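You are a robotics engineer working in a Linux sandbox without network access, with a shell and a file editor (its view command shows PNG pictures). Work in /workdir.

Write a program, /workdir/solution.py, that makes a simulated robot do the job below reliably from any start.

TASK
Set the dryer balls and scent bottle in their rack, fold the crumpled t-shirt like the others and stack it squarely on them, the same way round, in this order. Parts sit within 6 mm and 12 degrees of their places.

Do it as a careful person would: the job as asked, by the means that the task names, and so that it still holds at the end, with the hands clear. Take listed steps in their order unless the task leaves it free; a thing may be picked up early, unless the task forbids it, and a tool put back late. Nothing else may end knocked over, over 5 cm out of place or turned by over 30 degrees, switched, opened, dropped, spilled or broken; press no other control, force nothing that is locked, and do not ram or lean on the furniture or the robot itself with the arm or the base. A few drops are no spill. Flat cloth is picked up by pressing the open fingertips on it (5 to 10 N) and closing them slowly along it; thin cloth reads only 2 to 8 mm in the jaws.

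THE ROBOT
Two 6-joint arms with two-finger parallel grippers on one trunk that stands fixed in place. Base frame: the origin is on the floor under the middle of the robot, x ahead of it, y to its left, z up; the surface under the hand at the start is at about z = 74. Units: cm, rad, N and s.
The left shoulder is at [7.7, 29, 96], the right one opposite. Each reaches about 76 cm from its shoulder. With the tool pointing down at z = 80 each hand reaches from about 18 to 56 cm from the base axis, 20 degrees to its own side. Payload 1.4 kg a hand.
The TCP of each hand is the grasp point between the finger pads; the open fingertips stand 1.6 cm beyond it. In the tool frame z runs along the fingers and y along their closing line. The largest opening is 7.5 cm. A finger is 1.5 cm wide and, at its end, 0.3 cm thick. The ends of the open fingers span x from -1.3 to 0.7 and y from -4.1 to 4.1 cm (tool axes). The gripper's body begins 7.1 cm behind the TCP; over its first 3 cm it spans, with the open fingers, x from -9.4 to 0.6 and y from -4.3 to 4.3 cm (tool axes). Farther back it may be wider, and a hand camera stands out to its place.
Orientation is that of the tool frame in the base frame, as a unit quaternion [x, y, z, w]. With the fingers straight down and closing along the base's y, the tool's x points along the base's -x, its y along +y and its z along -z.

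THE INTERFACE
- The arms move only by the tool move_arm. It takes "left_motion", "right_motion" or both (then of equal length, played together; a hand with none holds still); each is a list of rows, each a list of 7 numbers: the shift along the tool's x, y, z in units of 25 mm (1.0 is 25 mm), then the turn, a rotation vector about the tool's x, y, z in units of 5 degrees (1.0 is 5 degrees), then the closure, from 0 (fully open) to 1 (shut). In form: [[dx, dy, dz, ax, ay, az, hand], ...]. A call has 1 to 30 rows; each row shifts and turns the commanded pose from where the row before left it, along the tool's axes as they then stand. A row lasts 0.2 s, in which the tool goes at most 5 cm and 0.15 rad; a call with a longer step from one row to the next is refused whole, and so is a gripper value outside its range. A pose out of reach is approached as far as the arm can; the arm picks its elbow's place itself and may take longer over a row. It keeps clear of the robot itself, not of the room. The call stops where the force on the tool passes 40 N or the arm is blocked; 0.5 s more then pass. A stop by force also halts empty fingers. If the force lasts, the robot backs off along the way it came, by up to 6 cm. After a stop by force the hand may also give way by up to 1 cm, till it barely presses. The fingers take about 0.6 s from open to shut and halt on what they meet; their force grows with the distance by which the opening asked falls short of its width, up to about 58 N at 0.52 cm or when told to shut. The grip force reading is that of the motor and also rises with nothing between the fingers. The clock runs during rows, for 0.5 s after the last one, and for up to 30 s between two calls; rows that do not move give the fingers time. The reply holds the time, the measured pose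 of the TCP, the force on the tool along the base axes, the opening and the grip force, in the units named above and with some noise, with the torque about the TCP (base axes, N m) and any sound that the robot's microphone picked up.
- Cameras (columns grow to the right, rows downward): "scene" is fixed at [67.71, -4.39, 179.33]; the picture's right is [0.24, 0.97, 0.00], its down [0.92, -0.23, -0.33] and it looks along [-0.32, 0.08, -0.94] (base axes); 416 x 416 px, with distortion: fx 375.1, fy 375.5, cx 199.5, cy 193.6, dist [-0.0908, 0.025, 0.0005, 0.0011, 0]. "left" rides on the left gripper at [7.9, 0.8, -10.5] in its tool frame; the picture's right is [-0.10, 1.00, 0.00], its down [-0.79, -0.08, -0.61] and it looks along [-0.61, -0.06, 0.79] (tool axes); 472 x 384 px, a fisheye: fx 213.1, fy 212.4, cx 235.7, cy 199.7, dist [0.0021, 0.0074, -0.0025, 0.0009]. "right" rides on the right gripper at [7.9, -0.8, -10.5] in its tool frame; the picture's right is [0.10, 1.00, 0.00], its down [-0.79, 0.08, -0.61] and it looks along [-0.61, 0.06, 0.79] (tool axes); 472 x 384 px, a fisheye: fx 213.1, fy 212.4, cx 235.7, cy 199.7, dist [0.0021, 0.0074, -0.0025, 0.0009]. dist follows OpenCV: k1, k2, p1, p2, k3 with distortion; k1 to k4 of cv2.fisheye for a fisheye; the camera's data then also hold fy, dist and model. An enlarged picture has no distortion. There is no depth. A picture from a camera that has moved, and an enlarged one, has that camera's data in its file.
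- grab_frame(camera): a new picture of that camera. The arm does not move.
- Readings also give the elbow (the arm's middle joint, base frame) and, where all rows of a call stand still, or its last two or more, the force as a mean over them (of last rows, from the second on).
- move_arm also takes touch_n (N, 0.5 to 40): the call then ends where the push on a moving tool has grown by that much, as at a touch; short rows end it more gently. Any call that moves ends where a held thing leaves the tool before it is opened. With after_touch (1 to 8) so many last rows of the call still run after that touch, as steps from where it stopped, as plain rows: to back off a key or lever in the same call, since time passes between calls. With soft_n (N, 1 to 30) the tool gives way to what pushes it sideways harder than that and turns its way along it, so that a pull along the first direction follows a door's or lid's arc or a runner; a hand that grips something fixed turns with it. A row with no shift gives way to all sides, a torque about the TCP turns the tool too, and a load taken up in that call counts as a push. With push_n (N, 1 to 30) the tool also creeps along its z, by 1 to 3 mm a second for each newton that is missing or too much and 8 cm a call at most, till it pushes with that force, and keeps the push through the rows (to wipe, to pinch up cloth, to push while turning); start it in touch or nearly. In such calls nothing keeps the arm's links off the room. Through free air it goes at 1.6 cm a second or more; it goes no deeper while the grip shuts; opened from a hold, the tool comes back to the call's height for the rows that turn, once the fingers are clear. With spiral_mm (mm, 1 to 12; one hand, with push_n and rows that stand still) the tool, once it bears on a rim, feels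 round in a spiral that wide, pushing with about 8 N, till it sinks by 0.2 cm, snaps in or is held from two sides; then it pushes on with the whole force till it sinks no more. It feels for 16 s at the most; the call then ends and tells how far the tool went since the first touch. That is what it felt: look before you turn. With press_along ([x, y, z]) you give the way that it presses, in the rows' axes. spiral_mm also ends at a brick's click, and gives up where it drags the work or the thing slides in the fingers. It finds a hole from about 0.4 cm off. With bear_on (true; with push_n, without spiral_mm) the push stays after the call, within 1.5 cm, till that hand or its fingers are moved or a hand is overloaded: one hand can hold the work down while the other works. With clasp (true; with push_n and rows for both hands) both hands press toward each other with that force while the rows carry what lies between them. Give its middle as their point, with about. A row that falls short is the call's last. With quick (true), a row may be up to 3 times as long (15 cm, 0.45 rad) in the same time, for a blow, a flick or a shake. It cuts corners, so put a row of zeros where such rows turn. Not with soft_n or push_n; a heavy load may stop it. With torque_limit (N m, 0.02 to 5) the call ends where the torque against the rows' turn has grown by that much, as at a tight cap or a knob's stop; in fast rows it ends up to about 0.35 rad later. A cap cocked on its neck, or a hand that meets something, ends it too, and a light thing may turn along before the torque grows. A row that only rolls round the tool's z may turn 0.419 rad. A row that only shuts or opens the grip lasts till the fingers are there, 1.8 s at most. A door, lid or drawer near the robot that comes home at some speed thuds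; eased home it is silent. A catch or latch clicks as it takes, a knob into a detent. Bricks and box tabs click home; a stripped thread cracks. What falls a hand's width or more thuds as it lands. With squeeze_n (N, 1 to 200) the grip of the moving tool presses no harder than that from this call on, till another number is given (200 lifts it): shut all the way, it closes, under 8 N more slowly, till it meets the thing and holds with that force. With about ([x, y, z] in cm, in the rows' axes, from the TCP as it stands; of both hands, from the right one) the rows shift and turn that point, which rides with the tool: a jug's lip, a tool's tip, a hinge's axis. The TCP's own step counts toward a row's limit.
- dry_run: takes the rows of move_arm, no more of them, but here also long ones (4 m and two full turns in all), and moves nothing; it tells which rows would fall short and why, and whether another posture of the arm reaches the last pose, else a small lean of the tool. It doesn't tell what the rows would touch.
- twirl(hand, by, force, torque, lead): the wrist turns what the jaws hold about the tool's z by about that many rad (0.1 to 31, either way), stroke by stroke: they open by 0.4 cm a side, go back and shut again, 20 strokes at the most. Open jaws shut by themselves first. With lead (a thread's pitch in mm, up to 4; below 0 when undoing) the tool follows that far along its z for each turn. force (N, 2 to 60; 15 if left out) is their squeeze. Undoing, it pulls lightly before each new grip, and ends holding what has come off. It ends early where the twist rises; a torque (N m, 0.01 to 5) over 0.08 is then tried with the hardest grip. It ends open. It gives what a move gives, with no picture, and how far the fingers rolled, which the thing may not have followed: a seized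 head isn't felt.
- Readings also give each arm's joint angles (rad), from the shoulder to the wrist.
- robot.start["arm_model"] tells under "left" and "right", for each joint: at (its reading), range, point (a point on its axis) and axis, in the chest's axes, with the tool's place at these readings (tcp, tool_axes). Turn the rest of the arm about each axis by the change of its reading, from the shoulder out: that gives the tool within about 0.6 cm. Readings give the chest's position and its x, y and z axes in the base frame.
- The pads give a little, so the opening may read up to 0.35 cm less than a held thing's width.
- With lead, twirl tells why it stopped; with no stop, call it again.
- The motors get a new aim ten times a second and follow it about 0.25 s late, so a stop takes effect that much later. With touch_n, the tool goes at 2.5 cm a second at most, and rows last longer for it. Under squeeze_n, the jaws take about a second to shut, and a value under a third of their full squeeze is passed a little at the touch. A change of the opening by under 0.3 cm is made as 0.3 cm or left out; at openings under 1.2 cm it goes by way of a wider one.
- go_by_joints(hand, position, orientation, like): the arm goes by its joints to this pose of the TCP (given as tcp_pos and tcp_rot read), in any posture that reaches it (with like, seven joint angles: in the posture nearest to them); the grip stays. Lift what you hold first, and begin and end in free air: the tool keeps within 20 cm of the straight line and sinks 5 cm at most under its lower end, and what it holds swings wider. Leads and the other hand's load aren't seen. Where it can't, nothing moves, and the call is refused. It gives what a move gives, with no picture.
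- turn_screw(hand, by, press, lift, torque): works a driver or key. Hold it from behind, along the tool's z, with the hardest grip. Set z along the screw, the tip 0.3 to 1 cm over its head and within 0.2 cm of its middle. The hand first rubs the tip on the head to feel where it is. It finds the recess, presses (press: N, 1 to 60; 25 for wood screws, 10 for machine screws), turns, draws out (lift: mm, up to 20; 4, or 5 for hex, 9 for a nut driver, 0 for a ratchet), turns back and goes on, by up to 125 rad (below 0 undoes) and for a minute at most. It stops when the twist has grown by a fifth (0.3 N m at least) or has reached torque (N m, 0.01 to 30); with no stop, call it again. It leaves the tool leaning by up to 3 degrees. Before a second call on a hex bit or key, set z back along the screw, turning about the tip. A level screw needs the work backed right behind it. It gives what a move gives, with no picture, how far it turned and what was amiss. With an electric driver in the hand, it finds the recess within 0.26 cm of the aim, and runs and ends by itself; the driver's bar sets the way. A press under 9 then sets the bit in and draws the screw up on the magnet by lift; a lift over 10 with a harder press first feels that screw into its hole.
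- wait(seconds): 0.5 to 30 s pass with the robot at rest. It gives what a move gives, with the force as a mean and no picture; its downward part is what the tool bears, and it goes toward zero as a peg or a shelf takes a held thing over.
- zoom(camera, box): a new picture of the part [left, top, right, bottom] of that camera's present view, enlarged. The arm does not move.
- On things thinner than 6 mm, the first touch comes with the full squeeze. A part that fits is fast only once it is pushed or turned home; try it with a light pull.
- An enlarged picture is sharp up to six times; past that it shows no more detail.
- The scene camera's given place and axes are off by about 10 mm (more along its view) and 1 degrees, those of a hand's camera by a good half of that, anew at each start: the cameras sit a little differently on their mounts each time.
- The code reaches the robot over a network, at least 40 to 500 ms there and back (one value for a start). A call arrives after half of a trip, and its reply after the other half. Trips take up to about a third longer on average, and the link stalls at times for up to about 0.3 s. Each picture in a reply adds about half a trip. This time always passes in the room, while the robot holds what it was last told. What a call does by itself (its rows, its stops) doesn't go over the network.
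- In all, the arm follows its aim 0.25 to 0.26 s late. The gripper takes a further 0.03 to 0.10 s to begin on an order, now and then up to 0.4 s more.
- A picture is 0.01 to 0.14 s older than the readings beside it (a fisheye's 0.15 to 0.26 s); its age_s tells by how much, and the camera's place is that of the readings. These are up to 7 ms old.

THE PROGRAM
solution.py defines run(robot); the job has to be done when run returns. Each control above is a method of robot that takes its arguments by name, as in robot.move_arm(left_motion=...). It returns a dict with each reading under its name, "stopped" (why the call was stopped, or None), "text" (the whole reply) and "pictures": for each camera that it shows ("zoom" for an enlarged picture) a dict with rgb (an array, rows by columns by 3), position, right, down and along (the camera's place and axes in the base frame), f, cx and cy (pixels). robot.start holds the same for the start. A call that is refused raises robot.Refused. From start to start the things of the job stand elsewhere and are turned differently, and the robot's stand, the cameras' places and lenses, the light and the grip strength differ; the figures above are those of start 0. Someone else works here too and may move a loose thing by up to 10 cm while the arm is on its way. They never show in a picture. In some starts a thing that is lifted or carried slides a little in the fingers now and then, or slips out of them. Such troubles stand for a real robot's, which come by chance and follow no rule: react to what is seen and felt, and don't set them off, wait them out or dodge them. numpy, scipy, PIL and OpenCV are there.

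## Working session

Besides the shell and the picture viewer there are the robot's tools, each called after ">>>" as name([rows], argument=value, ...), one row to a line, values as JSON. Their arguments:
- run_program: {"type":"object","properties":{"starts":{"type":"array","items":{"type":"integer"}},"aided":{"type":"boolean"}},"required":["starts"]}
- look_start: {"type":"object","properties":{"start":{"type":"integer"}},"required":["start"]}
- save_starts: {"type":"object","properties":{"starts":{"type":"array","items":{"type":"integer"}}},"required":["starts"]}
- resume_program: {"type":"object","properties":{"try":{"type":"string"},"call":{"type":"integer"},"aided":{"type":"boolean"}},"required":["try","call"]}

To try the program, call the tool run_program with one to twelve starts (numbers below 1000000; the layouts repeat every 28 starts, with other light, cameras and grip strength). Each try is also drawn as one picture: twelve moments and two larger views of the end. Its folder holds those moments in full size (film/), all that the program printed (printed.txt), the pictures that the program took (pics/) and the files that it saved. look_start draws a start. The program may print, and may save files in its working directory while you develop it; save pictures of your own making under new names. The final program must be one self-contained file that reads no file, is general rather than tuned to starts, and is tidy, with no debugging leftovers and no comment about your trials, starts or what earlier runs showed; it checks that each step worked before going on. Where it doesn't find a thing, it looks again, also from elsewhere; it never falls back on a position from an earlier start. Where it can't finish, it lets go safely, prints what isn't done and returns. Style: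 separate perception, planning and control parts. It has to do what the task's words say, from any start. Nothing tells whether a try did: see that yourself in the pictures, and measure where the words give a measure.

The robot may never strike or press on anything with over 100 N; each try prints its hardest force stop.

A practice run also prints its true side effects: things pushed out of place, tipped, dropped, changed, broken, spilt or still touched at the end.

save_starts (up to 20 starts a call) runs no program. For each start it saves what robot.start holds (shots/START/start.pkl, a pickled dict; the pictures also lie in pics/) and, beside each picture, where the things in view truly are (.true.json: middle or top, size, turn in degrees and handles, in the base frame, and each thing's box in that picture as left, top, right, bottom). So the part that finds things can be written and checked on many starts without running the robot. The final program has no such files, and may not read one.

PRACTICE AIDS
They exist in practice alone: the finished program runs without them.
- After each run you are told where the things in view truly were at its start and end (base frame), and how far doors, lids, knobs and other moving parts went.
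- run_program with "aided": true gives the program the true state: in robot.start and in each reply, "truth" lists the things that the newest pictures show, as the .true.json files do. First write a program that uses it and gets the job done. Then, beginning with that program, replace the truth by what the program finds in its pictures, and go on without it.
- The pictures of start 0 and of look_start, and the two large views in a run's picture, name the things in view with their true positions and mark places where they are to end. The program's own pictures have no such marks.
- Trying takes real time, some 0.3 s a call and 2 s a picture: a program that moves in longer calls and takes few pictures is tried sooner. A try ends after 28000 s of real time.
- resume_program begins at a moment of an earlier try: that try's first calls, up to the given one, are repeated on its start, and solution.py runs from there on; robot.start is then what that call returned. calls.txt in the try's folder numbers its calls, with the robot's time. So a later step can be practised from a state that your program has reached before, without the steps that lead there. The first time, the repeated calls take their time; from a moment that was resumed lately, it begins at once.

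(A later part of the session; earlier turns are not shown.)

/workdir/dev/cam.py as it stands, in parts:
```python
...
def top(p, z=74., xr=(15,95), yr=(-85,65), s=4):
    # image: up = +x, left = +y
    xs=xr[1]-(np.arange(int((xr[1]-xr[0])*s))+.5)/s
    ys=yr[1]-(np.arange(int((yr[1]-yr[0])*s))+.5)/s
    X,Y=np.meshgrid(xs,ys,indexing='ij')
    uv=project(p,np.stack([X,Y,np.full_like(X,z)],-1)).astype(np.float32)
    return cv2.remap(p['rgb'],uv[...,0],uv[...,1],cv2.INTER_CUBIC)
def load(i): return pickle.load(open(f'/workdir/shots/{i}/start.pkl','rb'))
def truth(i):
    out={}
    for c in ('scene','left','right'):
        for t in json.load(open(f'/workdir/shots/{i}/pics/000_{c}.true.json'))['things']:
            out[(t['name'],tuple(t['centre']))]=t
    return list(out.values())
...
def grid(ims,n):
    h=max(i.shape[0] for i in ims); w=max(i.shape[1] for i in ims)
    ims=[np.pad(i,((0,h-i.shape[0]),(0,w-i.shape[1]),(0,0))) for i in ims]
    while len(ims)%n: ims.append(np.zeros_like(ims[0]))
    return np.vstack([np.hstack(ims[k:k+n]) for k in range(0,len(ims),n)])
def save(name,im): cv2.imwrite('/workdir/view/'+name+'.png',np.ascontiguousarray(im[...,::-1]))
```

```bash
cd /workdir/dev; python3 -c "
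from cam import *
ims=[]
for i in range(32):
    s=load(i); p=s['pictures']['scene']
    im=top(p,s=3).copy(); cv2.putText(im,str(i),(5,20),0,.7,(255,255,0),2); ims.append(im)
    T=truth(i)
    g=lambda n:[t for t in T if n in t['name']]
    print(i,'cam',p['position'],p['f'],'L',s['left_tcp_pos'],'R',s['right_tcp_pos'])
    print('   rack',[(t['centre'],t['yaw']) for t in g('rack')],'bottle',[t['centre'] for t in g('bottle')],'shirt',[(t['centre'],t.get('neck')) for t in g('shirt')], set(t['name'] for t in T)-{'wooden ball rack','wool dryer ball','scent bottle','teal t-shirt'})
    print('   balls',[t['centre'][:2] for t in g('dryer')])
save('t0',grid(ims[:16],4)); save('t1',grid(ims[16:],4))
"
```

```text
0 cam [ 67.71  -4.39 179.33] 375.1 L [30.34, 14.26, 97.22] R [30.22, -13.96, 97.26]
   rack [([43.7, 32.5, 74.9], 52.0)] bottle [[36.9, -5.1, 77.2]] shirt [([52.2, -14.0, 76.2], [56.7, -10.5, 74.2])] set()
   balls [[33.1, 14.4], [34.1, -15.7], [44.7, 9.2], [67.0, 13.1], [34.4, 4.3], [32.4, -31.6]]
1 cam [ 64.87  30.38 179.87] 375.5 L [30.13, 14.2, 99.83] R [29.4, -15.79, 97.3]
   rack [([59.0, 29.1, 74.9], 78.0)] bottle [[55.1, -32.2, 77.2]] shirt [([61.8, -19.5, 76.2], [66.6, -16.3, 74.2]), ([52.1, -48.0, 77.1], None), ([52.1, -47.1, 75.0], None)] {'folded teal t-shirt'}
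   balls [[48.3, 6.1], [33.5, -2.9], [61.0, 9.6], [42.5, -3.1], [42.2, -13.2], [44.7, -23.3]]
2 cam [ 71.41   7.08 174.15] 380.1 L [32.06, 9.84, 97.29] R [29.91, -14.81, 101.18]
   rack [([49.5, 23.3, 74.9], -90.0)] bottle [[37.2, -28.9, 77.2]] shirt [([53.6, -23.2, 76.2], [58.1, -19.7, 74.2])] set()
   balls [[52.9, -1.8], [43.6, 10.1], [62.5, 8.9], [34.7, 0.2], [35.8, -9.1], [45.2, -36.2]]
3 cam [ 71.82  12.84 175.91] 447.0 L [30.84, 12.45, 100.17] R [31.8, -10.02, 97.38]
   rack [([47.7, 28.1, 74.9], -123.0)] bottle [[42.5, -20.4, 77.2]] shirt [([61.4, -20.5, 76.2], [65.4, -16.3, 74.2])] set()
   balls [[45.4, 7.5], [40.4, -10.7], [57.7, 3.4], [34.9, 5.4], [42.3, -29.7], [35.7, -19.8]]
4 cam [ 51.87  -5.18 214.76] 531.3 L [28.89, 34.22, 96.95] R [27.01, 2.95, 97.34]
   rack [([31.6, 39.9, 74.9], 31.0)] bottle [[26.8, -11.7, 77.2]] shirt [([40.2, -0.9, 76.2], [45.5, 1.4, 74.2])] set()
   balls [[28.4, 10.7], [25.9, 20.0], [44.1, 11.3], [49.4, 26.0], [26.2, -24.3], [28.2, -0.2]]
5 cam [ 60.06   6.11 179.09] 428.8 L [31.23, 35.98, 97.13] R [26.67, -29.0, 97.16]
   rack [([40.8, 1.0, 74.9], 98.0)] bottle [[37.9, -36.6, 77.2]] shirt [([52.2, -34.0, 76.2], [56.7, -30.5, 74.2])] {'wooden tray'}
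   balls [[60.7, -14.8], [46.1, -15.7], [60.9, -5.5], [32.1, -14.6], [30.6, -25.5], [36.9, -48.0]]
6 cam [ 53.36  14.34 175.53] 334.1 L [26.62, 6.73, 100.22] R [31.39, -23.8, 100.23]
   rack [([36.3, 18.9, 74.9], 176.0)] bottle [[36.3, -25.4, 77.2]] shirt [([54.4, -20.8, 76.2], [59.0, -17.3, 74.2])] set()
   balls [[42.4, -1.5], [65.2, -1.3], [54.1, 4.6], [37.8, -11.1], [29.0, -20.3], [45.3, -39.1]]
7 cam [ 63.4   18.47 182.2 ] 361.6 L [25.71, 9.7, 100.66] R [29.48, -15.72, 97.32]
   rack [([58.3, 23.9, 74.9], 109.0)] bottle [[44.9, -31.1, 77.2]] shirt [([47.2, -19.0, 76.2], [51.7, -15.5, 74.2]), ([39.1, -48.4, 77.1], None), ([39.0, -47.6, 75.0], None)] {'folded teal t-shirt'}
   balls [[29.5, 8.9], [41.9, 3.8], [52.7, -0.5], [35.9, -4.8], [22.0, -7.3], [27.9, -15.9]]
8 cam [6.6200e+01 1.4000e-01 2.1083e+02] 531.3 L [29.51, 15.86, 97.25] R [26.45, -7.66, 101.41]
   rack [([34.3, 25.5, 74.9], -165.0)] bottle [[32.9, -22.7, 77.2]] shirt [([47.2, -19.0, 76.2], [51.7, -15.5, 74.2])] set()
   balls [[35.6, 1.8], [54.7, 6.5], [46.2, -3.1], [27.3, 2.6], [29.0, -35.9], [27.7, -14.9]]
9 cam [ 58.85  18.78 178.82] 371.8 L [30.51, 24.86, 99.9] R [26.96, -4.97, 97.26]
   rack [([48.6, 32.5, 74.9], 97.0)] bottle [[35.7, -23.2, 77.2]] shirt [([45.9, -11.9, 76.2], [51.1, -9.3, 74.2]), ([36.5, -42.1, 77.1], None), ([36.4, -42.2, 75.0], None)] {'folded teal t-shirt'}
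   balls [[20.8, 21.3], [44.4, 19.1], [44.3, 9.4], [32.7, 13.1], [25.0, -1.1], [28.9, -16.2]]
10 cam [ 68.48 -17.19 178.53] 455.1 L [29.62, 15.63, 97.24] R [31.83, -10.04, 97.28]
   rack [([58.4, 26.0, 74.9], -123.0)] bottle [[35.3, -26.3, 77.2]] shirt [([52.2, -14.0, 76.2], [56.7, -10.5, 74.2])] set()
   balls [[38.9, 26.8], [47.7, 6.2], [58.7, 4.8], [32.0, 4.4], [32.6, -3.8], [32.5, -12.6]]
11 cam [ 55.36  19.53 178.58] 370.3 L [30.67, 12.92, 97.17] R [29.49, -15.66, 97.31]
   rack [([61.0, 17.3, 74.9], -113.0)] bottle [[22.0, -0.6, 77.2]] shirt [([50.7, -17.5, 76.2], [55.2, -13.9, 74.2]), ([52.4, -45.1, 77.1], None), ([52.2, -44.8, 75.0], None)] {'folded teal t-shirt'}
   balls [[32.1, 14.3], [39.8, 11.0], [29.9, -7.4], [41.3, 2.7], [53.4, -0.5], [42.6, -26.8]]
12 cam [ 45.33  16.57 183.96] 368.6 L [27.3, 44.66, 101.02] R [29.02, -16.35, 100.5]
   rack [([55.5, 26.0, 74.9], -40.0)] bottle [[35.8, -25.1, 77.2]] shirt [([51.8, -22.0, 76.2], [56.4, -18.5, 74.2])] {'wooden tray'}
   balls [[52.8, 7.5], [32.0, -6.2], [66.0, 7.7], [46.9, -4.9], [59.2, -3.5], [42.8, -28.2]]
13 cam [ 53.99  -7.04 175.74] 405.5 L [25.74, 8.9, 99.75] R [28.23, -17.59, 101.57]
   rack [([42.6, 21.8, 74.9], -177.0)] bottle [[42.7, -30.8, 77.2]] shirt [([54.9, -22.7, 76.2], [59.1, -18.8, 74.2])] set()
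   balls [[63.8, 6.7], [47.9, -2.9], [55.6, 6.9], [37.2, -1.8], [35.6, -11.1], [33.3, -32.2]]
14 cam [ 5.6770e+01 -7.0000e-02  1.8176e+02] 412.6 L [33.68, 20.64, 97.24] R [26.51, -6.91, 100.92]
   rack [([55.9, 34.9, 74.9], 93.0)] bottle [[42.5, -15.3, 77.2]] shirt [([57.2, -14.0, 76.2], [61.7, -10.5, 74.2])] set()
   balls [[47.6, 3.8], [67.3, 3.4], [53.1, 21.6], [41.5, 19.9], [43.2, -5.8], [35.1, -21.6]]
15 cam [ 67.43 -41.84 203.45] 531.3 L [32.19, 9.36, 97.29] R [33.77, -20.39, 97.29]
   rack [([42.0, 21.7, 74.9], -8.0)] bottle [[38.0, -37.7, 77.2]] shirt [([57.2, -19.0, 76.2], [61.7, -15.5, 74.2])] set()
   balls [[34.2, 4.0], [54.2, 2.9], [60.0, 21.0], [44.4, -2.8], [39.9, -18.4], [41.3, -28.2]]
16 cam [ 71.05   7.64 179.45] 381.9 L [27.47, 44.49, 97.11] R [33.98, -19.91, 97.26]
   rack [([57.4, 24.6, 74.9], 143.0)] bottle [[58.3, -32.7, 77.2]] shirt [([60.5, -19.5, 76.2], [65.4, -16.4, 74.2])] {'wooden tray'}
   balls [[35.6, 13.0], [45.4, 3.7], [54.1, 0.6], [40.2, -9.1], [37.9, -19.6], [39.7, -34.5]]
17 cam [ 65.75   5.42 177.04] 392.7 L [36.09, 26.23, 97.26] R [26.5, -6.23, 97.27]
   rack [([40.1, 35.1, 74.9], 6.0)] bottle [[30.8, -19.4, 77.2]] shirt [([40.4, -12.6, 76.2], [45.2, -9.3, 74.2]), ([46.7, -38.1, 77.1], None), ([46.5, -37.3, 75.0], None)] {'folded teal t-shirt'}
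   balls [[23.3, 11.6], [54.4, 8.4], [44.4, 6.1], [36.7, 7.1], [52.4, 16.7], [25.1, -26.0]]
18 cam [ 47.38 -23.77 217.18] 531.3 L [31.37, 11.22, 97.26] R [34.77, -19.06, 97.35]
   rack [([46.0, 16.3, 74.9], 32.0)] bottle [[22.3, -42.2, 77.2]] shirt [([42.2, -24.0, 76.2], [46.7, -20.5, 74.2])] set()
   balls [[29.5, 3.3], [48.8, -11.9], [43.2, -4.1], [28.6, 12.9], [25.0, -15.0], [33.5, -4.8]]
19 cam [ 66.62   6.92 166.49] 434.9 L [30.36, 13.74, 97.25] R [31.64, -10.79, 97.26]
   rack [([40.7, 21.9, 74.9], -77.0)] bottle [[29.5, -8.0, 77.2]] shirt [([45.6, -22.1, 76.2], [49.6, -18.0, 74.2]), ([43.5, -47.9, 77.1], None), ([43.1, -47.8, 75.0], None)] {'folded teal t-shirt'}
   balls [[31.9, 7.6], [64.4, 5.3], [49.8, -2.6], [40.2, 6.8], [30.2, -18.5], [37.0, -2.8]]
20 cam [ 38.4    9.86 178.23] 383.4 L [26.57, 6.17, 97.24] R [31.82, -23.24, 100.26]
   rack [([42.1, 14.5, 74.9], -78.0)] bottle [[31.5, -30.8, 77.2]] shirt [([42.2, -24.0, 76.2], [46.7, -20.5, 74.2])] set()
   balls [[22.3, 9.9], [39.6, -1.9], [48.8, 0.4], [27.7, -15.3], [25.5, -7.5], [21.4, -28.4]]
21 cam [ 73.56  19.71 175.75] 438.0 L [30.43, 25.09, 101.45] R [26.93, -3.88, 97.37]
   rack [([49.3, 43.3, 74.9], -80.0)] bottle [[42.4, -18.1, 77.2]] shirt [([60.1, -7.1, 76.2], [64.6, -3.5, 74.2])] set()
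   balls [[54.5, 17.4], [54.2, 27.1], [38.1, 9.4], [36.9, 0.9], [38.7, 20.3], [38.0, -7.9]]
22 cam [ 54.94  29.46 175.24] 376.5 L [32.96, 21.57, 97.22] R [26.92, -3.93, 100.66]
   rack [([34.9, 36.3, 74.9], -57.0)] bottle [[26.9, -7.5, 77.2]] shirt [([42.2, -4.0, 76.2], [46.7, -0.5, 74.2]), ([41.8, -36.8, 77.1], None), ([41.6, -36.5, 75.0], None)] {'folded teal t-shirt'}
   balls [[35.3, 17.1], [45.0, 18.6], [55.8, 10.1], [34.0, -18.4], [25.8, 4.8], [18.7, -3.3]]
23 cam [ 41.22 -24.71 219.25] 531.3 L [25.75, 8.92, 99.96] R [34.27, -19.62, 97.31]
   rack [([48.8, 25.1, 74.9], 79.0)] bottle [[32.2, -36.9, 77.2]] shirt [([51.0, -23.8, 76.2], [54.6, -19.2, 74.2]), ([50.6, -43.1, 77.1], None), ([50.5, -42.7, 75.0], None)] {'folded teal t-shirt'}
   balls [[37.6, -1.1], [39.0, 7.9], [52.2, 2.6], [28.4, -0.7], [27.3, -14.5], [27.3, -26.0]]
24 cam [ 57.32   5.71 216.38] 522.4 L [30.36, 25.38, 97.21] R [26.74, -5.81, 97.29]
   rack [([34.3, 36.9, 74.9], -68.0)] bottle [[28.6, -22.2, 77.2]] shirt [([40.7, -11.9, 76.2], [45.5, -8.6, 74.2])] set()
   balls [[45.2, 6.9], [35.5, 10.7], [26.5, 10.3], [32.1, 20.9], [25.6, -5.6], [20.8, -26.5]]
25 cam [ 57.98 -23.83 180.48] 362.6 L [35.02, 23.37, 97.31] R [26.57, -7.86, 102.14]
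   rack [([56.5, 33.0, 74.9], -18.0)] bottle [[24.5, -19.8, 77.2]] shirt [([50.3, -10.6, 76.2], [55.4, -7.9, 74.2])] set()
   balls [[41.7, 7.0], [33.1, 26.9], [64.4, 13.0], [53.0, 11.9], [32.3, 6.1], [41.6, -28.5]]
26 cam [ 49.28  19.06 180.63] 402.2 L [31.32, 24.27, 103.18] R [27.22, -0.64, 99.79]
   rack [([46.7, 35.5, 74.9], -16.0)] bottle [[37.9, -7.5, 77.2]] shirt [([57.1, -5.3, 76.2], [62.2, -2.6, 74.2])] set()
   balls [[33.7, 11.2], [64.5, 14.1], [44.1, 13.3], [31.6, 42.8], [38.6, 1.3], [30.2, -7.6]]
27 cam [ 25.41  36.08 215.23] 531.3 L [31.45, 10.94, 97.33] R [30.56, -13.27, 100.93]
   rack [([48.5, 25.6, 74.9], -22.0)] bottle [[29.6, -24.8, 77.2]] shirt [([43.9, -19.7, 76.2], [48.7, -16.4, 74.2])] set()
   balls [[31.8, 29.6], [25.6, 3.3], [51.3, 1.3], [20.6, -22.0], [42.7, 5.1], [28.2, -5.1]]
28 cam [ 60.65  14.62 182.54] 408.7 L [25.61, 9.33, 102.1] R [26.02, -8.52, 100.29]
   rack [([43.7, 32.5, 74.9], 52.0)] bottle [[36.9, -5.1, 77.2]] shirt [([52.2, -14.0, 76.2], [56.7, -10.5, 74.2])] set()
   balls [[33.1, 14.4], [34.1, -15.7], [44.7, 9.2], [67.0, 13.1], [34.4, 4.3], [32.4, -31.6]]
29 cam [ 50.09   9.42 186.75] 394.9 L [31.01, 12.03, 97.29] R [30.4, -13.6, 101.22]
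   rack [([59.0, 29.1, 74.9], 78.0)] bottle [[55.1, -32.2, 77.2]] shirt [([61.8, -19.5, 76.2], [66.6, -16.3, 74.2])] set()
   balls [[48.3, 6.1], [33.5, -2.9], [61.0, 9.6], [42.5, -3.1], [42.2, -13.2], [44.7, -23.3]]
30 cam [ 70.51   7.9  174.34] 378.6 L [30.94, 12.2, 97.3] R [30.16, -14.19, 97.25]
   rack [([49.5, 23.3, 74.9], -90.0)] bottle [[37.2, -28.9, 77.2]] shirt [([53.6, -23.2, 76.2], [58.1, -19.7, 74.2])] set()
   balls [[52.9, -1.8], [43.6, 10.1], [62.5, 8.9], [34.7, 0.2], [35.8, -9.1], [45.2, -36.2]]
31 cam [ 60.2 -11.6 216. ] 531.3 L [30.0, 14.86, 97.29] R [32.01, -9.88, 97.32]
   rack [([47.7, 28.1, 74.9], -123.0)] bottle [[42.5, -20.4, 77.2]] shirt [([61.4, -20.5, 76.2], [65.4, -16.3, 74.2])] set()
   balls [[45.4, 7.4], [40.4, -10.7], [57.7, 3.4], [34.9, 5.4], [42.3, -29.7], [35.7, -19.8]]
```

View /workdir/view/t0.png

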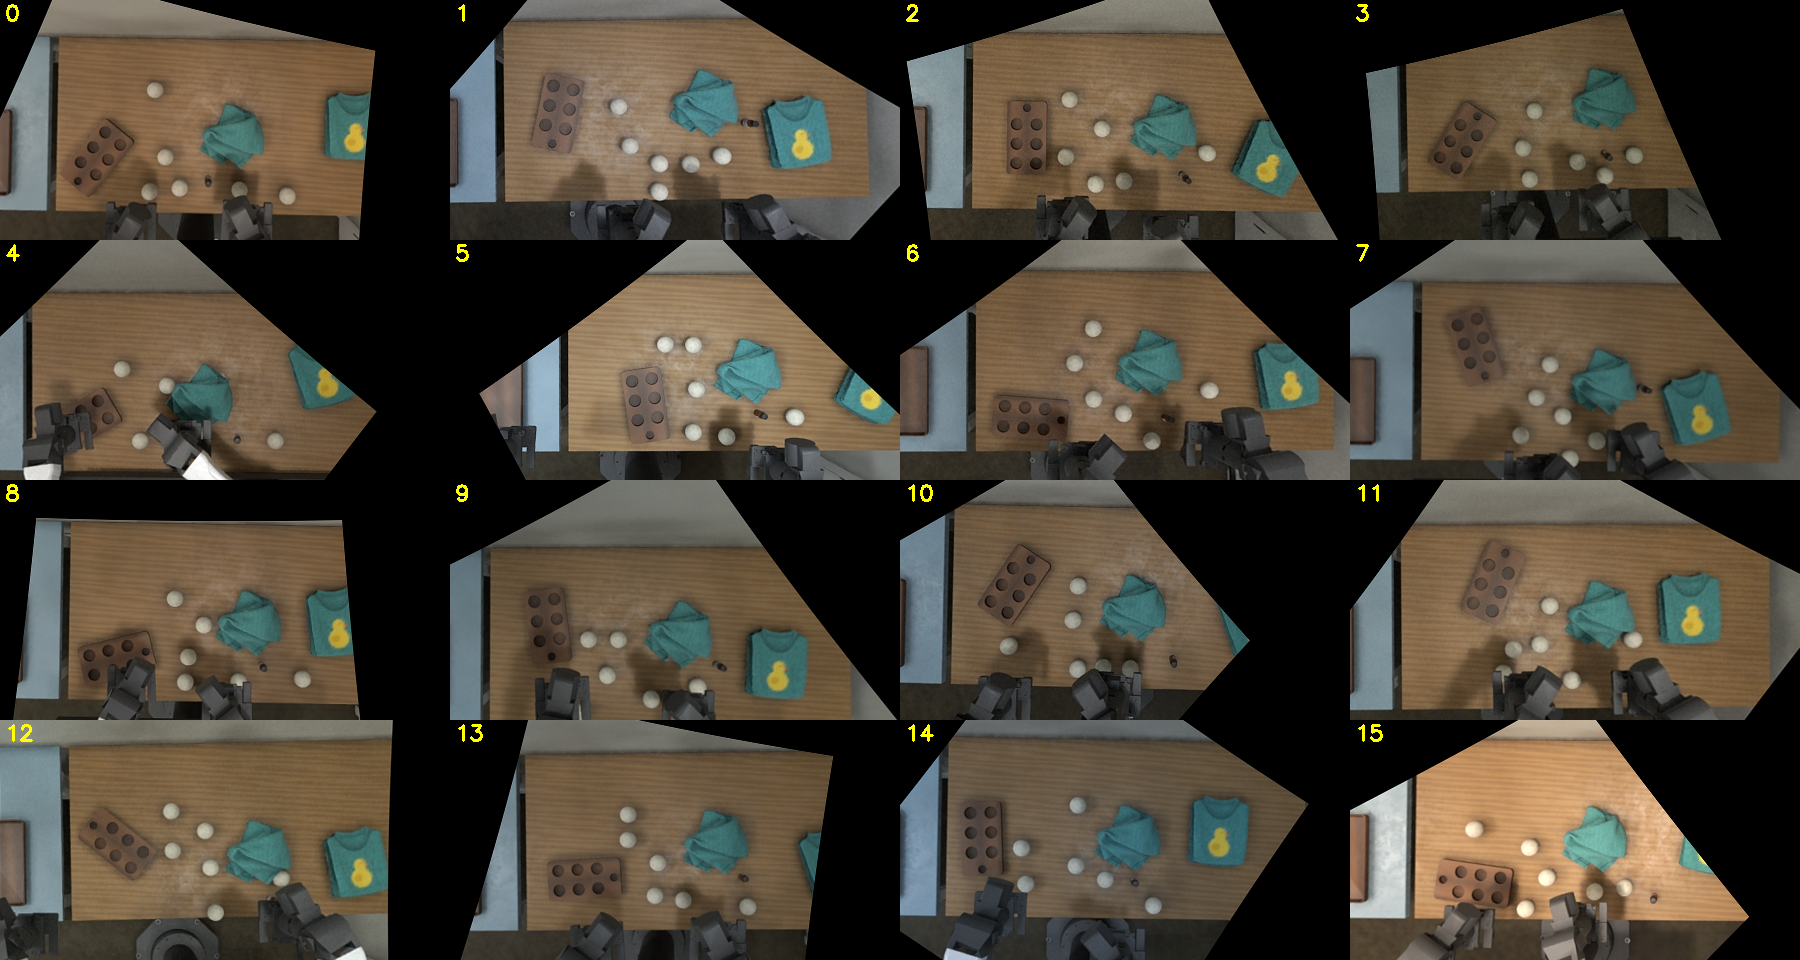

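View /workdir/view/t1.png

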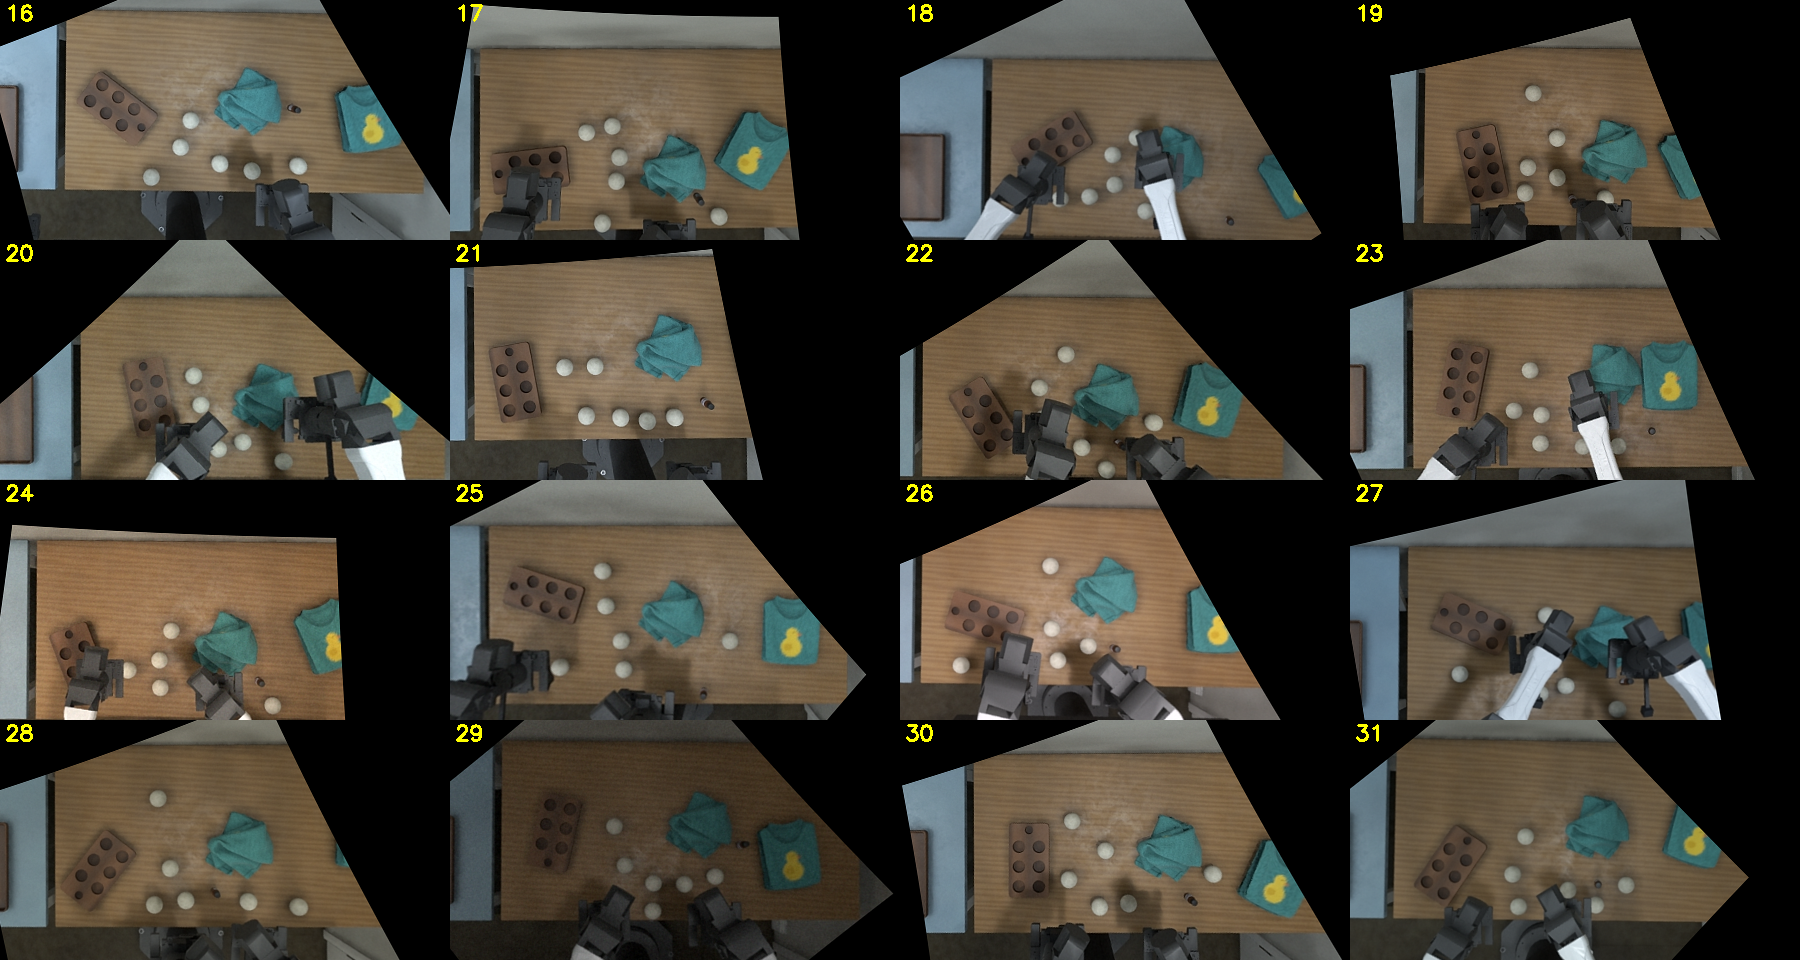

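```bash
cd /workdir/dev; python3 -c "
from cam import *
for i in (1,7,11,12,17):
    for t in truth(i):
        if 'shirt' in t['name'] or 'tray' in t['name']: print(i,t)
for i in range(32):
    print(i,[(t['centre'],t.get('yaw')) for t in truth(i) if 'folded' in t['name']], load(i)['chest position'])
"
cat > /workdir/solution.py <<'E'
import numpy as np
def px(p,P):
    d=np.array(P)-p['position']; x,y,z=d@p['right'],d@p['down'],d@p['along']
    a,b=x/z,y/z; r2=a*a+b*b; g=1+r2*p['dist'][0]
    return p['f']*a*g+p['cx'], p['f']*b*g+p['cy']
def run(robot):
    s=robot.start
    print(dir(robot))
    p=s['pictures']['scene']
    for t in s['truth']:
        print(t)
    for P,h in (([50.7,-17.5,76],50),([52.4,-45.1,77],50),([61,17.3,75],55),([22,-.6,77],35)):
        u,v=px(p,P)
        r=robot.zoom(camera='scene',box=[int(u-h),int(v-h),int(u+h),int(v+h)])
        print(r['text']); print({k:(v if k!='rgb' else v.shape) for k,v in r['pictures']['zoom'].items()})
    r=robot.zoom(camera='scene',box=[0,0,416,416])
    print({k:(v if k!='rgb' else v.shape) for k,v in r['pictures']['zoom'].items()})
    r=robot.move_arm(right_motion=[[-1,-1.5,-.3,0,0,0,0]]*8)
    print(r['text'],r.keys(),r['pictures'].keys())
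    r=robot.zoom(camera='right',box=[100,50,380,280])
    print({k:(v if k!='rgb' else v.shape) for k,v in r['pictures']['zoom'].items()})
    r=robot.dry_run(right_motion=[[-20,0,0,0,0,0,0]])
    print(r)
    r=robot.wait(seconds=0.5)
    print(r)
E
```

```text
1 {'name': 'teal t-shirt', 'centre': [61.8, -19.5, 76.2], 'corners': [[61.4, -29.0, 75.6], [72.6, -17.1, 75.0], [57.1, -7.4, 74.5], [50.6, -20.4, 75.5]], 'top_z': 80.5, 'own_corners': [[56.6, -21.4, 74.3], [62.2, -18.9, 74.2], [64.6, -25.9, 74.1], [58.3, -7.7, 74.2]], 'lies_open': 0.22, 'neck': [66.6, -16.3, 74.2], 'box': [171, 215, 266, 279]}
1 {'name': 'folded teal t-shirt', 'centre': [52.1, -48.0, 77.1], 'size': [18.9, 22.9, 2.1], 'yaw': -82.0, 'tilt': 0, 'foot_top_z': [76.1, 78.2], 'box': [53, 160, 130, 242]}
1 {'name': 'folded teal t-shirt', 'centre': [52.1, -47.1, 75.0], 'size': [18.9, 22.9, 2.1], 'yaw': -84.0, 'tilt': 0, 'foot_top_z': [73.8, 76.2], 'box': [58, 152, 135, 228]}
7 {'name': 'teal t-shirt', 'centre': [47.2, -19.0, 76.2], 'corners': [[47.5, -28.6, 75.7], [57.8, -15.9, 75.0], [41.6, -7.4, 74.5], [36.1, -20.8, 75.5]], 'top_z': 80.5, 'own_corners': [[42.1, -21.4, 74.3], [47.6, -18.4, 74.2], [50.4, -25.2, 74.1], [42.8, -7.5, 74.1]], 'lies_open': 0.22, 'neck': [51.7, -15.5, 74.2], 'box': [174, 148, 281, 241]}
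7 {'name': 'folded teal t-shirt', 'centre': [39.1, -48.4, 77.1], 'size': [18.9, 22.9, 2.1], 'yaw': -74.0, 'tilt': 0, 'foot_top_z': [76.1, 78.2], 'box': [30, 92, 134, 209]}
7 {'name': 'folded teal t-shirt', 'centre': [39.0, -47.6, 75.0], 'size': [18.9, 22.9, 2.1], 'yaw': -76.0, 'tilt': 0, 'foot_top_z': [73.8, 76.2], 'box': [35, 87, 138, 192]}
11 {'name': 'teal t-shirt', 'centre': [50.7, -17.5, 76.2], 'corners': [[51.3, -27.0, 75.7], [61.3, -14.2, 75.0], [44.9, -6.0, 74.5], [39.7, -19.5, 75.5]], 'top_z': 80.5, 'own_corners': [[45.7, -20.0, 74.3], [51.1, -17.0, 74.2], [54.1, -23.7, 74.1], [46.1, -6.1, 74.2]], 'lies_open': 0.22, 'neck': [55.2, -13.9, 74.2], 'box': [174, 165, 275, 251]}
11 {'name': 'folded teal t-shirt', 'centre': [52.4, -45.1, 77.1], 'size': [18.9, 22.9, 2.1], 'yaw': -88.0, 'tilt': 0, 'foot_top_z': [76.1, 78.2], 'box': [54, 160, 127, 242]}
11 {'name': 'folded teal t-shirt', 'centre': [52.2, -44.8, 75.0], 'size': [18.9, 22.9, 2.1], 'yaw': -91.0, 'tilt': 0, 'foot_top_z': [73.8, 76.2], 'box': [60, 151, 133, 220]}
12 {'name': 'teal t-shirt', 'centre': [51.8, -22.0, 76.2], 'corners': [[54.0, -31.0, 75.3], [62.5, -18.7, 75.0], [45.6, -10.7, 74.5], [40.9, -24.2, 74.5]], 'top_z': 80.5, 'own_corners': [[46.8, -24.7, 74.2], [52.4, -21.6, 74.2], [55.2, -28.4, 74.1], [46.7, -10.7, 74.1]], 'lies_open': 0.22, 'neck': [56.4, -18.5, 74.2], 'box': [151, 164, 251, 244]}
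12 {'name': 'wooden tray', 'centre': [50.0, 68.0, 75.1], 'size': [22.0, 29.0, 2.2], 'yaw': -90.0, 'tilt': 0, 'foot_top_z': [74.0, 76.2], 'box': [414, 173, 477, 244]}
17 {'name': 'teal t-shirt', 'centre': [40.4, -12.6, 76.2], 'corners': [[40.1, -22.1, 75.7], [51.2, -10.1, 75.0], [35.6, -0.6, 74.5], [29.3, -13.6, 75.5]], 'top_z': 80.5, 'own_corners': [[35.2, -14.6, 74.3], [40.9, -12.0, 74.2], [43.3, -18.9, 74.1], [36.8, -0.8, 74.2]], 'lies_open': 0.22, 'neck': [45.2, -9.3, 74.2], 'box': [126, 119, 251, 225]}
17 {'name': 'folded teal t-shirt', 'centre': [46.7, -38.1, 77.1], 'size': [18.9, 22.9, 2.1], 'yaw': -121.0, 'tilt': 0, 'foot_top_z': [76.1, 78.2], 'box': [44, 144, 118, 244]}
17 {'name': 'folded teal t-shirt', 'centre': [46.5, -37.3, 75.0], 'size': [18.9, 22.9, 2.1], 'yaw': -124.0, 'tilt': 0, 'foot_top_z': [73.8, 76.2], 'box': [53, 138, 126, 230]}
0 [] [-0.01, -0.01, 96.01]
1 [([52.1, -48.0, 77.1], -82.0), ([52.1, -47.1, 75.0], -84.0)] [-0.01, 0.01, 96.0]
2 [] [-0.02, 0.01, 96.01]
3 [] [-0.0, 0.01, 95.99]
4 [] [0.0, 0.0, 96.01]
5 [] [0.0, -0.01, 96.01]
6 [] [-0.01, 0.01, 95.99]
7 [([39.1, -48.4, 77.1], -74.0), ([39.0, -47.6, 75.0], -76.0)] [-0.01, -0.0, 96.0]
8 [] [-0.02, 0.0, 96.0]
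9 [([36.5, -42.1, 77.1], -94.0), ([36.4, -42.2, 75.0], -97.0)] [0.01, 0.01, 96.0]
10 [] [0.0, -0.0, 95.99]
11 [([52.4, -45.1, 77.1], -88.0), ([52.2, -44.8, 75.0], -91.0)] [-0.0, -0.01, 95.99]
12 [] [0.01, 0.0, 96.0]
13 [] [0.0, -0.01, 96.01]
14 [] [0.0, 0.01, 96.0]
15 [] [0.01, 0.01, 96.0]
16 [] [0.02, 0.01, 96.01]
17 [([46.7, -38.1, 77.1], -121.0), ([46.5, -37.3, 75.0], -124.0)] [0.01, 0.02, 96.0]
18 [] [0.02, -0.0, 95.99]
19 [([43.5, -47.9, 77.1], -65.0), ([43.1, -47.8, 75.0], -67.0)] [0.01, 0.0, 96.0]
20 [] [-0.01, -0.01, 96.0]
21 [] [0.01, 0.02, 95.98]
22 [([41.8, -36.8, 77.1], -105.0), ([41.6, -36.5, 75.0], -108.0)] [0.01, 0.01, 96.0]
23 [([50.6, -43.1, 77.1], -88.0), ([50.5, -42.7, 75.0], -91.0)] [-0.02, 0.01, 96.0]
24 [] [0.01, -0.01, 95.99]
25 [] [0.0, 0.0, 95.99]
26 [] [-0.01, -0.02, 96.01]
27 [] [-0.01, -0.02, 96.0]
28 [] [-0.01, -0.0, 96.0]
29 [] [0.02, 0.0, 96.02]
30 [] [-0.02, 0.01, 96.0]
31 [] [-0.0, 0.01, 95.99]
```

>>> run_program(starts=[11], aided=true)

```text
start 11: the program ran to its end; ended at 5 s after 9 calls; force stops 0; side effects: none; picture: runs/003_start11/film.png
truly, at the start (base frame, cm): wooden ball rack middle [61.0, 17.3, 74.9], turned -113.0 degrees; wool dryer ball middle [32.1, 14.3, 76.6], turned -162.0 degrees; wool dryer ball middle [39.8, 11.0, 76.6], turned -94.0 degrees; wool dryer ball middle [29.9, -7.4, 76.6], turned 8.0 degrees; wool dryer ball middle [41.3, 2.7, 76.6], turned 70.0 degrees; wool dryer ball middle [53.4, -0.5, 76.6], turned -77.0 degrees; wool dryer ball middle [42.6, -26.8, 76.6], turned 177.0 degrees; scent bottle middle [22.0, -0.6, 77.2], turned -113.0 degrees; teal t-shirt middle [50.7, -17.5, 76.2], its own corners (two of the hem, then the upper outer ends) [[45.7, -20.0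, 74.3], [51.1, -17.0, 74.2], [54.1, -23.7, 74.1], [46.1, -6.1, 74.2]], the middle of its top edge [55.2, -13.9, 74.2], 22% lying open; folded teal t-shirt middle [52.4, -45.1, 77.1], turned -88.0 degrees; folded teal t-shirt middle [52.2, -44.8, 75.0], turned -91.0 degrees
truly, at the end (base frame, cm): wooden ball rack middle [61.0, 17.3, 74.9], turned -113.0 degrees; wool dryer ball middle [32.1, 14.3, 76.6], turned -162.0 degrees; wool dryer ball middle [39.8, 11.0, 76.6], turned -94.0 degrees; wool dryer ball middle [29.9, -7.4, 76.6], turned 8.0 degrees; wool dryer ball middle [41.3, 2.7, 76.6], turned 70.0 degrees; wool dryer ball middle [53.4, -0.5, 76.6], turned -77.0 degrees; wool dryer ball middle [42.6, -26.8, 76.6], turned 177.0 degrees; scent bottle middle [22.0, -0.6, 77.2], turned -113.0 degrees; teal t-shirt middle [50.7, -17.5, 76.2], its own corners (two of the hem, then the upper outer ends) [[45.7, -20.0, 74.3], [51.1, -17.0, 74.2], [54.1, -23.7, 74.1], [46.1, -6.1, 74.2]], the middle of its top edge [55.2, -13.9, 74.2], 22% lying open; folded teal t-shirt middle [52.4, -45.1, 77.1], turned -88.0 degrees; folded teal t-shirt middle [52.2, -44.8, 75.0], turned -91.0 degrees
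': [0.001, 1.0, 0.009, -0.005], 'left_ft_force': [0.1, 0.5, -0.6], 'left_mean force': [-0.12, 0.35, -0.25], 'left_ft_torque': [0.01, 0.03, 0.0], 'left_opening': 7.51, 'left_grasp_force': 0.1, 'left_joint angles': [0.536, 0.265, 0.0, 1.559, 1.335, 1.58, 0.534], 'left_elbow': [13.69, 25.4, 121.5], 'right_tcp_pos': [40.58, -32.75, 100.65], 'right_tcp_rot': [0.002, 1.0, 0.001, 0.007], 'right_ft_force': [-6.5, 0.0, -3.2], 'right_mean force': [-5.79, 0.61, -3.1], 'right_ft_torque': [-0.09, -0.05, -0.03], 'right_opening': 7.51, 'right_grasp_force': 0.1, 'right_joint angles': [-0.072, 0.476, 0.0, 1.124, 1.529, 1.569, -0.068], 'right_elbow': [20.08, -30.99, 119.49], 'chest position': [-0.0, -0.01, 95.99], 'chest axes': [[1.0, 0.0, 0.0], [0.0, 1.0, 0.0], [0.0, 0.0, 1.0]], 'truth': [{'name': 'wooden ball rack', 'centre': [61.0, 17.3, 74.9], 'size': [13.2, 24.4, 1.8], 'yaw': -113.0, 'tilt': 0, 'foot_top_z': [74.0, 75.8]}, {'name': 'wool dryer ball', 'centre': [32.1, 14.3, 76.6], 'size': [5.2, 5.0, 5.2], 'yaw': -162.0, 'tilt': 0, 'foot_top_z': [74.0, 79.2]}, {'name': 'wool dryer ball', 'centre': [39.8, 11.0, 76.6], 'size': [5.2, 5.0, 5.2], 'yaw': -94.0, 'tilt': 0, 'foot_top_z': [74.0, 79.2]}, {'name': 'wool dryer ball', 'centre': [29.9, -7.4, 76.6], 'size': [5.2, 5.0, 5.2], 'yaw': 8.0, 'tilt': 0, 'foot_top_z': [74.0, 79.2]}, {'name': 'wool dryer ball', 'centre': [41.3, 2.7, 76.6], 'size': [5.2, 5.0, 5.2], 'yaw': 70.0, 'tilt': 0, 'foot_top_z': [74.0, 79.2]}, {'name': 'wool dryer ball', 'centre': [53.4, -0.5, 76.6], 'size': [5.2, 5.0, 5.2], 'yaw': -77.0, 'tilt': 0, 'foot_top_z': [74.0, 79.2]}, {'name': 'wool dryer ball', 'centre': [42.6, -26.8, 76.6], 'size': [5.2, 5.0, 5.2], 'yaw': 177.0, 'tilt': 0, 'foot_top_z': [74.0, 79.2]}, {'name': 'scent bottle', 'centre': [22.0, -0.6, 77.2], 'size':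 [2.4, 2.4, 6.4], 'yaw': -113.0, 'tilt': 0, 'foot_top_z': [74.0, 80.4]}, {'name': 'teal t-shirt', 'centre': [50.7, -17.5, 76.2], 'corners': [[51.3, -27.0, 75.7], [61.3, -14.2, 75.0], [44.9, -6.0, 74.5], [39.7, -19.5, 75.5]], 'top_z': 80.5, 'own_corners': [[45.7, -20.0, 74.3], [51.1, -17.0, 74.2], [54.1, -23.7, 74.1], [46.1, -6.1, 74.2]], 'lies_open': 0.22, 'neck': [55.2, -13.9, 74.2]}, {'name': 'folded teal t-shirt', 'centre': [52.4, -45.1, 77.1], 'size': [18.9, 22.9, 2.1], 'yaw': -88.0, 'tilt': 0, 'foot_top_z': [76.1, 78.2]}, {'name': 'folded teal t-shirt', 'centre': [52.2, -44.8, 75.0], 'size': [18.9, 22.9, 2.1], 'yaw': -91.0, 'tilt': 0, 'foot_top_z': [73.8, 76.2]}], 'pictures': {}}
```

```bash
cd /workdir; ls -R runs/003_start11; cut -c1-900 runs/003_start11/printed.txt | grep -v "^{'name" | head -80; cat runs/003_start11/calls.txt
```

```text
runs/003_start11:
calls.txt
film
film.png
pics
printed.txt
solution.py

runs/003_start11/film:
00_0s.png
01_0s.png
02_0s.png
03_0s.png
04_0s.png
05_0s.png
06_5s.png
07_5s.png
08_5s.png
09_5s.png
10_5s.png
11_5s.png

runs/003_start11/pics:
000_left.json
000_left.png
000_right.json
000_right.png
000_scene.json
000_scene.png
001_zoom.json
001_zoom.png
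002_zoom.json
002_zoom.png
003_zoom.json
003_zoom.png
004_zoom.json
004_zoom.png
005_zoom.json
005_zoom.png
007_zoom.json
007_zoom.png
['Refused', '__class__', '__delattr__', '__dict__', '__dir__', '__doc__', '__eq__', '__firstlineno__', '__format__', '__ge__', '__getattr__', '__getattribute__', '__getstate__', '__gt__', '__hash__', '__init__', '__init_subclass__', '__le__', '__lt__', '__module__', '__ne__', '__new__', '__reduce__', '__reduce_ex__', '__repr__', '__setattr__', '__sizeof__', '__static_attributes__', '__str__', '__subclasshook__', '__weakref__', '_answer', '_n', 'start']
4.10 times; it has an f, cx and cy of its own
{'position': array([ 55.36,  19.53, 178.58]), 'right': array([-0.8113,  0.5846,  0.    ]), 'down': array([ 0.5685,  0.7889, -0.2333]), 'along': array([-0.1364, -0.1893, -0.9724]), 'f': 1518.0, 'cx': 463.0, 'cy': 322.9, 'age_s': 0.048, 'rgb': (416, 416, 3)}
3.95 times; it has an f, cx and cy of its own
{'position': array([ 55.36,  19.53, 178.58]), 'right': array([-0.8113,  0.5846,  0.    ]), 'down': array([ 0.5685,  0.7889, -0.2333]), 'along': array([-0.1364, -0.1893, -0.9724]), 'f': 1461.5, 'cx': 679.7, 'cy': 594.9, 'age_s': 0.104, 'rgb': (416, 416, 3)}
3.70 times; it has an f, cx and cy of its own
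{'position': array([ 55.36,  19.53, 178.58]), 'right': array([-0.8113,  0.5846,  0.    ]), 'down': array([ 0.5685,  0.7889, -0.2333]), 'along': array([-0.1364, -0.1893, -0.9724]), 'f': 1369.1, 'cx': 293.2, 'cy': -142.0, 'age_s': 0.059, 'rgb': (416, 416, 3)}
5.89 times; it has an f, cx and cy of its own
{'position': array([ 55.36,  19.53, 178.58]), 'right': array([-0.8113,  0.5846,  0.    ]), 'down': array([ 0.5685,  0.7889, -0.2333]), 'along': array([-0.1364, -0.1893, -0.9724]), 'f': 2180.1, 'cx': -103.1, 'cy': 436.5, 'age_s': 0.062, 'rgb': (416, 416, 3)}
{'position': array([ 55.36,  19.53, 178.58]), 'right': array([-0.8113,  0.5846,  0.    ]), 'down': array([ 0.5685,  0.7889, -0.2333]), 'along': array([-0.1364, -0.1893, -0.9724]), 'f': 350.6, 'cx': 199.7, 'cy': 193.2, 'age_s': 0.095, 'rgb': (416, 416, 3)}
time_s: 3.2
left_tcp_pos: [30.68, 12.94, 97.17]
left_tcp_rot: [0.001, 1.0, 0.009, -0.005]
left_ft_force: [-0.2, 0.0, -0.2]
left_ft_torque: [-0.04, 0.04, 0.01]
left_opening: 7.51
left_grasp_force: 0.0
left_joint angles: [0.536, 0.265, 0.0, 1.559, 1.335, 1.58, 0.534]
left_elbow: [13.69, 25.4, 121.5]
right_tcp_pos: [40.55, -32.72, 100.65]
right_tcp_rot: [0.002, 1.0, 0.001, 0.006]
right_ft_force: [-6.9, 1.3, -4.2]
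right_ft_torque: [-0.04, -0.09, -0.04]
right_opening: 7.51
right_grasp_force: 0.1
right_joint angles: [-0.07, 0.476, 0.0, 1.124, 1.529, 1.569, -0.068]
right_elbow: [20.08, -30.99, 119.49]
right hand out of reach, approached as far as the arm can: row 5 (row 5: joint 4 at its end (1 is at the shoulder); short by 2.2 cm and 0.0 rad)
right joints allow a turn about the tool's z of: [2.094, -2.094]
chest position: [-0.0, -0.01, 95.99]
chest axes: [[1.0, 0.0, 0.0], [0.0, 1.0, 0.0], [0.0, 0.0, 1.0]] dict_keys(['stopped', 'text', 'time_s', 'left_tcp_pos', 'left_tcp_rot', 'left_ft_force', 'left_ft_torque', 'left_opening', 'left_grasp_force', 'left_joint angles', 'left_elbow', 'right_tcp_pos', 'right_tcp_rot', 'right_ft_force', 'right_ft_torque', 'right_opening', 'right_grasp_force', 'right_joint angles', 'right_elbow', 'right hand out of reach, approached as far as the arm can', "right joints allow a turn about the tool's z of", 'chest position', 'chest axes', 'truth', 'pictures']) dict_keys([])
{'position': array([ 32.54, -33.49, 111.05]), 'right': array([-9.220e-02,  9.957e-01, -3.000e-04]), 'down': array([0.7793, 0.0723, 0.6225]), 'along': array([ 0.6199,  0.0571, -0.7826]), 'f': 243.6, 'cx': 225.3, 'cy': 306.2, 'age_s': 0.243, 'rgb': (472, 472, 3)}
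{'stopped': None, 'text': 'right hand would fall short: row 1 (row 1: joint 4 at its end (1 is at the shoulder); short by 49.6 cm and 0.0 rad; no clear posture reaches the last pose from here)', 'right hand would fall short': 'row 1 (row 1: joint 4 at its end (1 is at the shoulder); short by 49.6 cm and 0.0 rad; no clear posture reaches the last pose from here)', 'truth': [{'name': 'wooden ball rack', 'centre': [61.0, 17.3, 74.9], 'size': [13.2, 24.4, 1.8], 'yaw': -113.0, 'tilt': 0, 'foot_top_z': [74.0, 75.8]}, {'name': 'wool dryer ball', 'centre': [32.1, 14.3, 76.6], 'size': [5.2, 5.0, 5.2], 'yaw': -162.0, 'tilt': 0, 'foot_top_z': [74.0, 79.2]}, {'name': 'wool dryer ball', 'centre': [39.8, 11.0, 76.6], 'size': [5.2, 5.0, 5.2], 'yaw': -94.0, 'tilt': 0, 'foot_top_z': [74.0, 79.2]}, {'name': 'wool dryer ball', 'centre': [29.9, -7.4, 76.6], 'size': [5.2, 5.0, 5.2], 'yaw': 8.0, 'tilt': 0, 'f
{'stopped': None, 'text': 'time_s: 4.8\nleft_tcp_pos: [30.68, 12.94, 97.17]\nleft_tcp_rot: [0.001, 1.0, 0.009, -0.005]\nleft_ft_force: [0.1, 0.5, -0.6]\nleft_mean force: [-0.12, 0.35, -0.25]\nleft_ft_torque: [0.01, 0.03, 0.0]\nleft_opening: 7.51\nleft_grasp_force: 0.1\nleft_joint angles: [0.536, 0.265, 0.0, 1.559, 1.335, 1.58, 0.534]\nleft_elbow: [13.69, 25.4, 121.5]\nright_tcp_pos: [40.58, -32.75, 100.65]\nright_tcp_rot: [0.002, 1.0, 0.001, 0.007]\nright_ft_force: [-6.5, 0.0, -3.2]\nright_mean force: [-5.79, 0.61, -3.1]\nright_ft_torque: [-0.09, -0.05, -0.03]\nright_opening: 7.51\nright_grasp_force: 0.1\nright_joint angles: [-0.072, 0.476, 0.0, 1.124, 1.529, 1.569, -0.068]\nright_elbow: [20.08, -30.99, 119.49]\nchest position: [-0.0, -0.01, 95.99]\nchest axes: [[1.0, 0.0, 0.0], [0.0, 1.0, 0.0], [0.0, 0.0, 1.0]]', 'time_s': 4.8, 'left_tcp_pos': [30.68, 12.94, 97.17], 'left_tcp_rot': [0.0
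1 0.1 s zoom
2 0.5 s zoom
3 0.8 s zoom
4 1.1 s zoom
5 1.4 s zoom
6 3.2 s move_arm
7 3.4 s zoom
8 3.6 s dry_run
9 4.8 s wait
```

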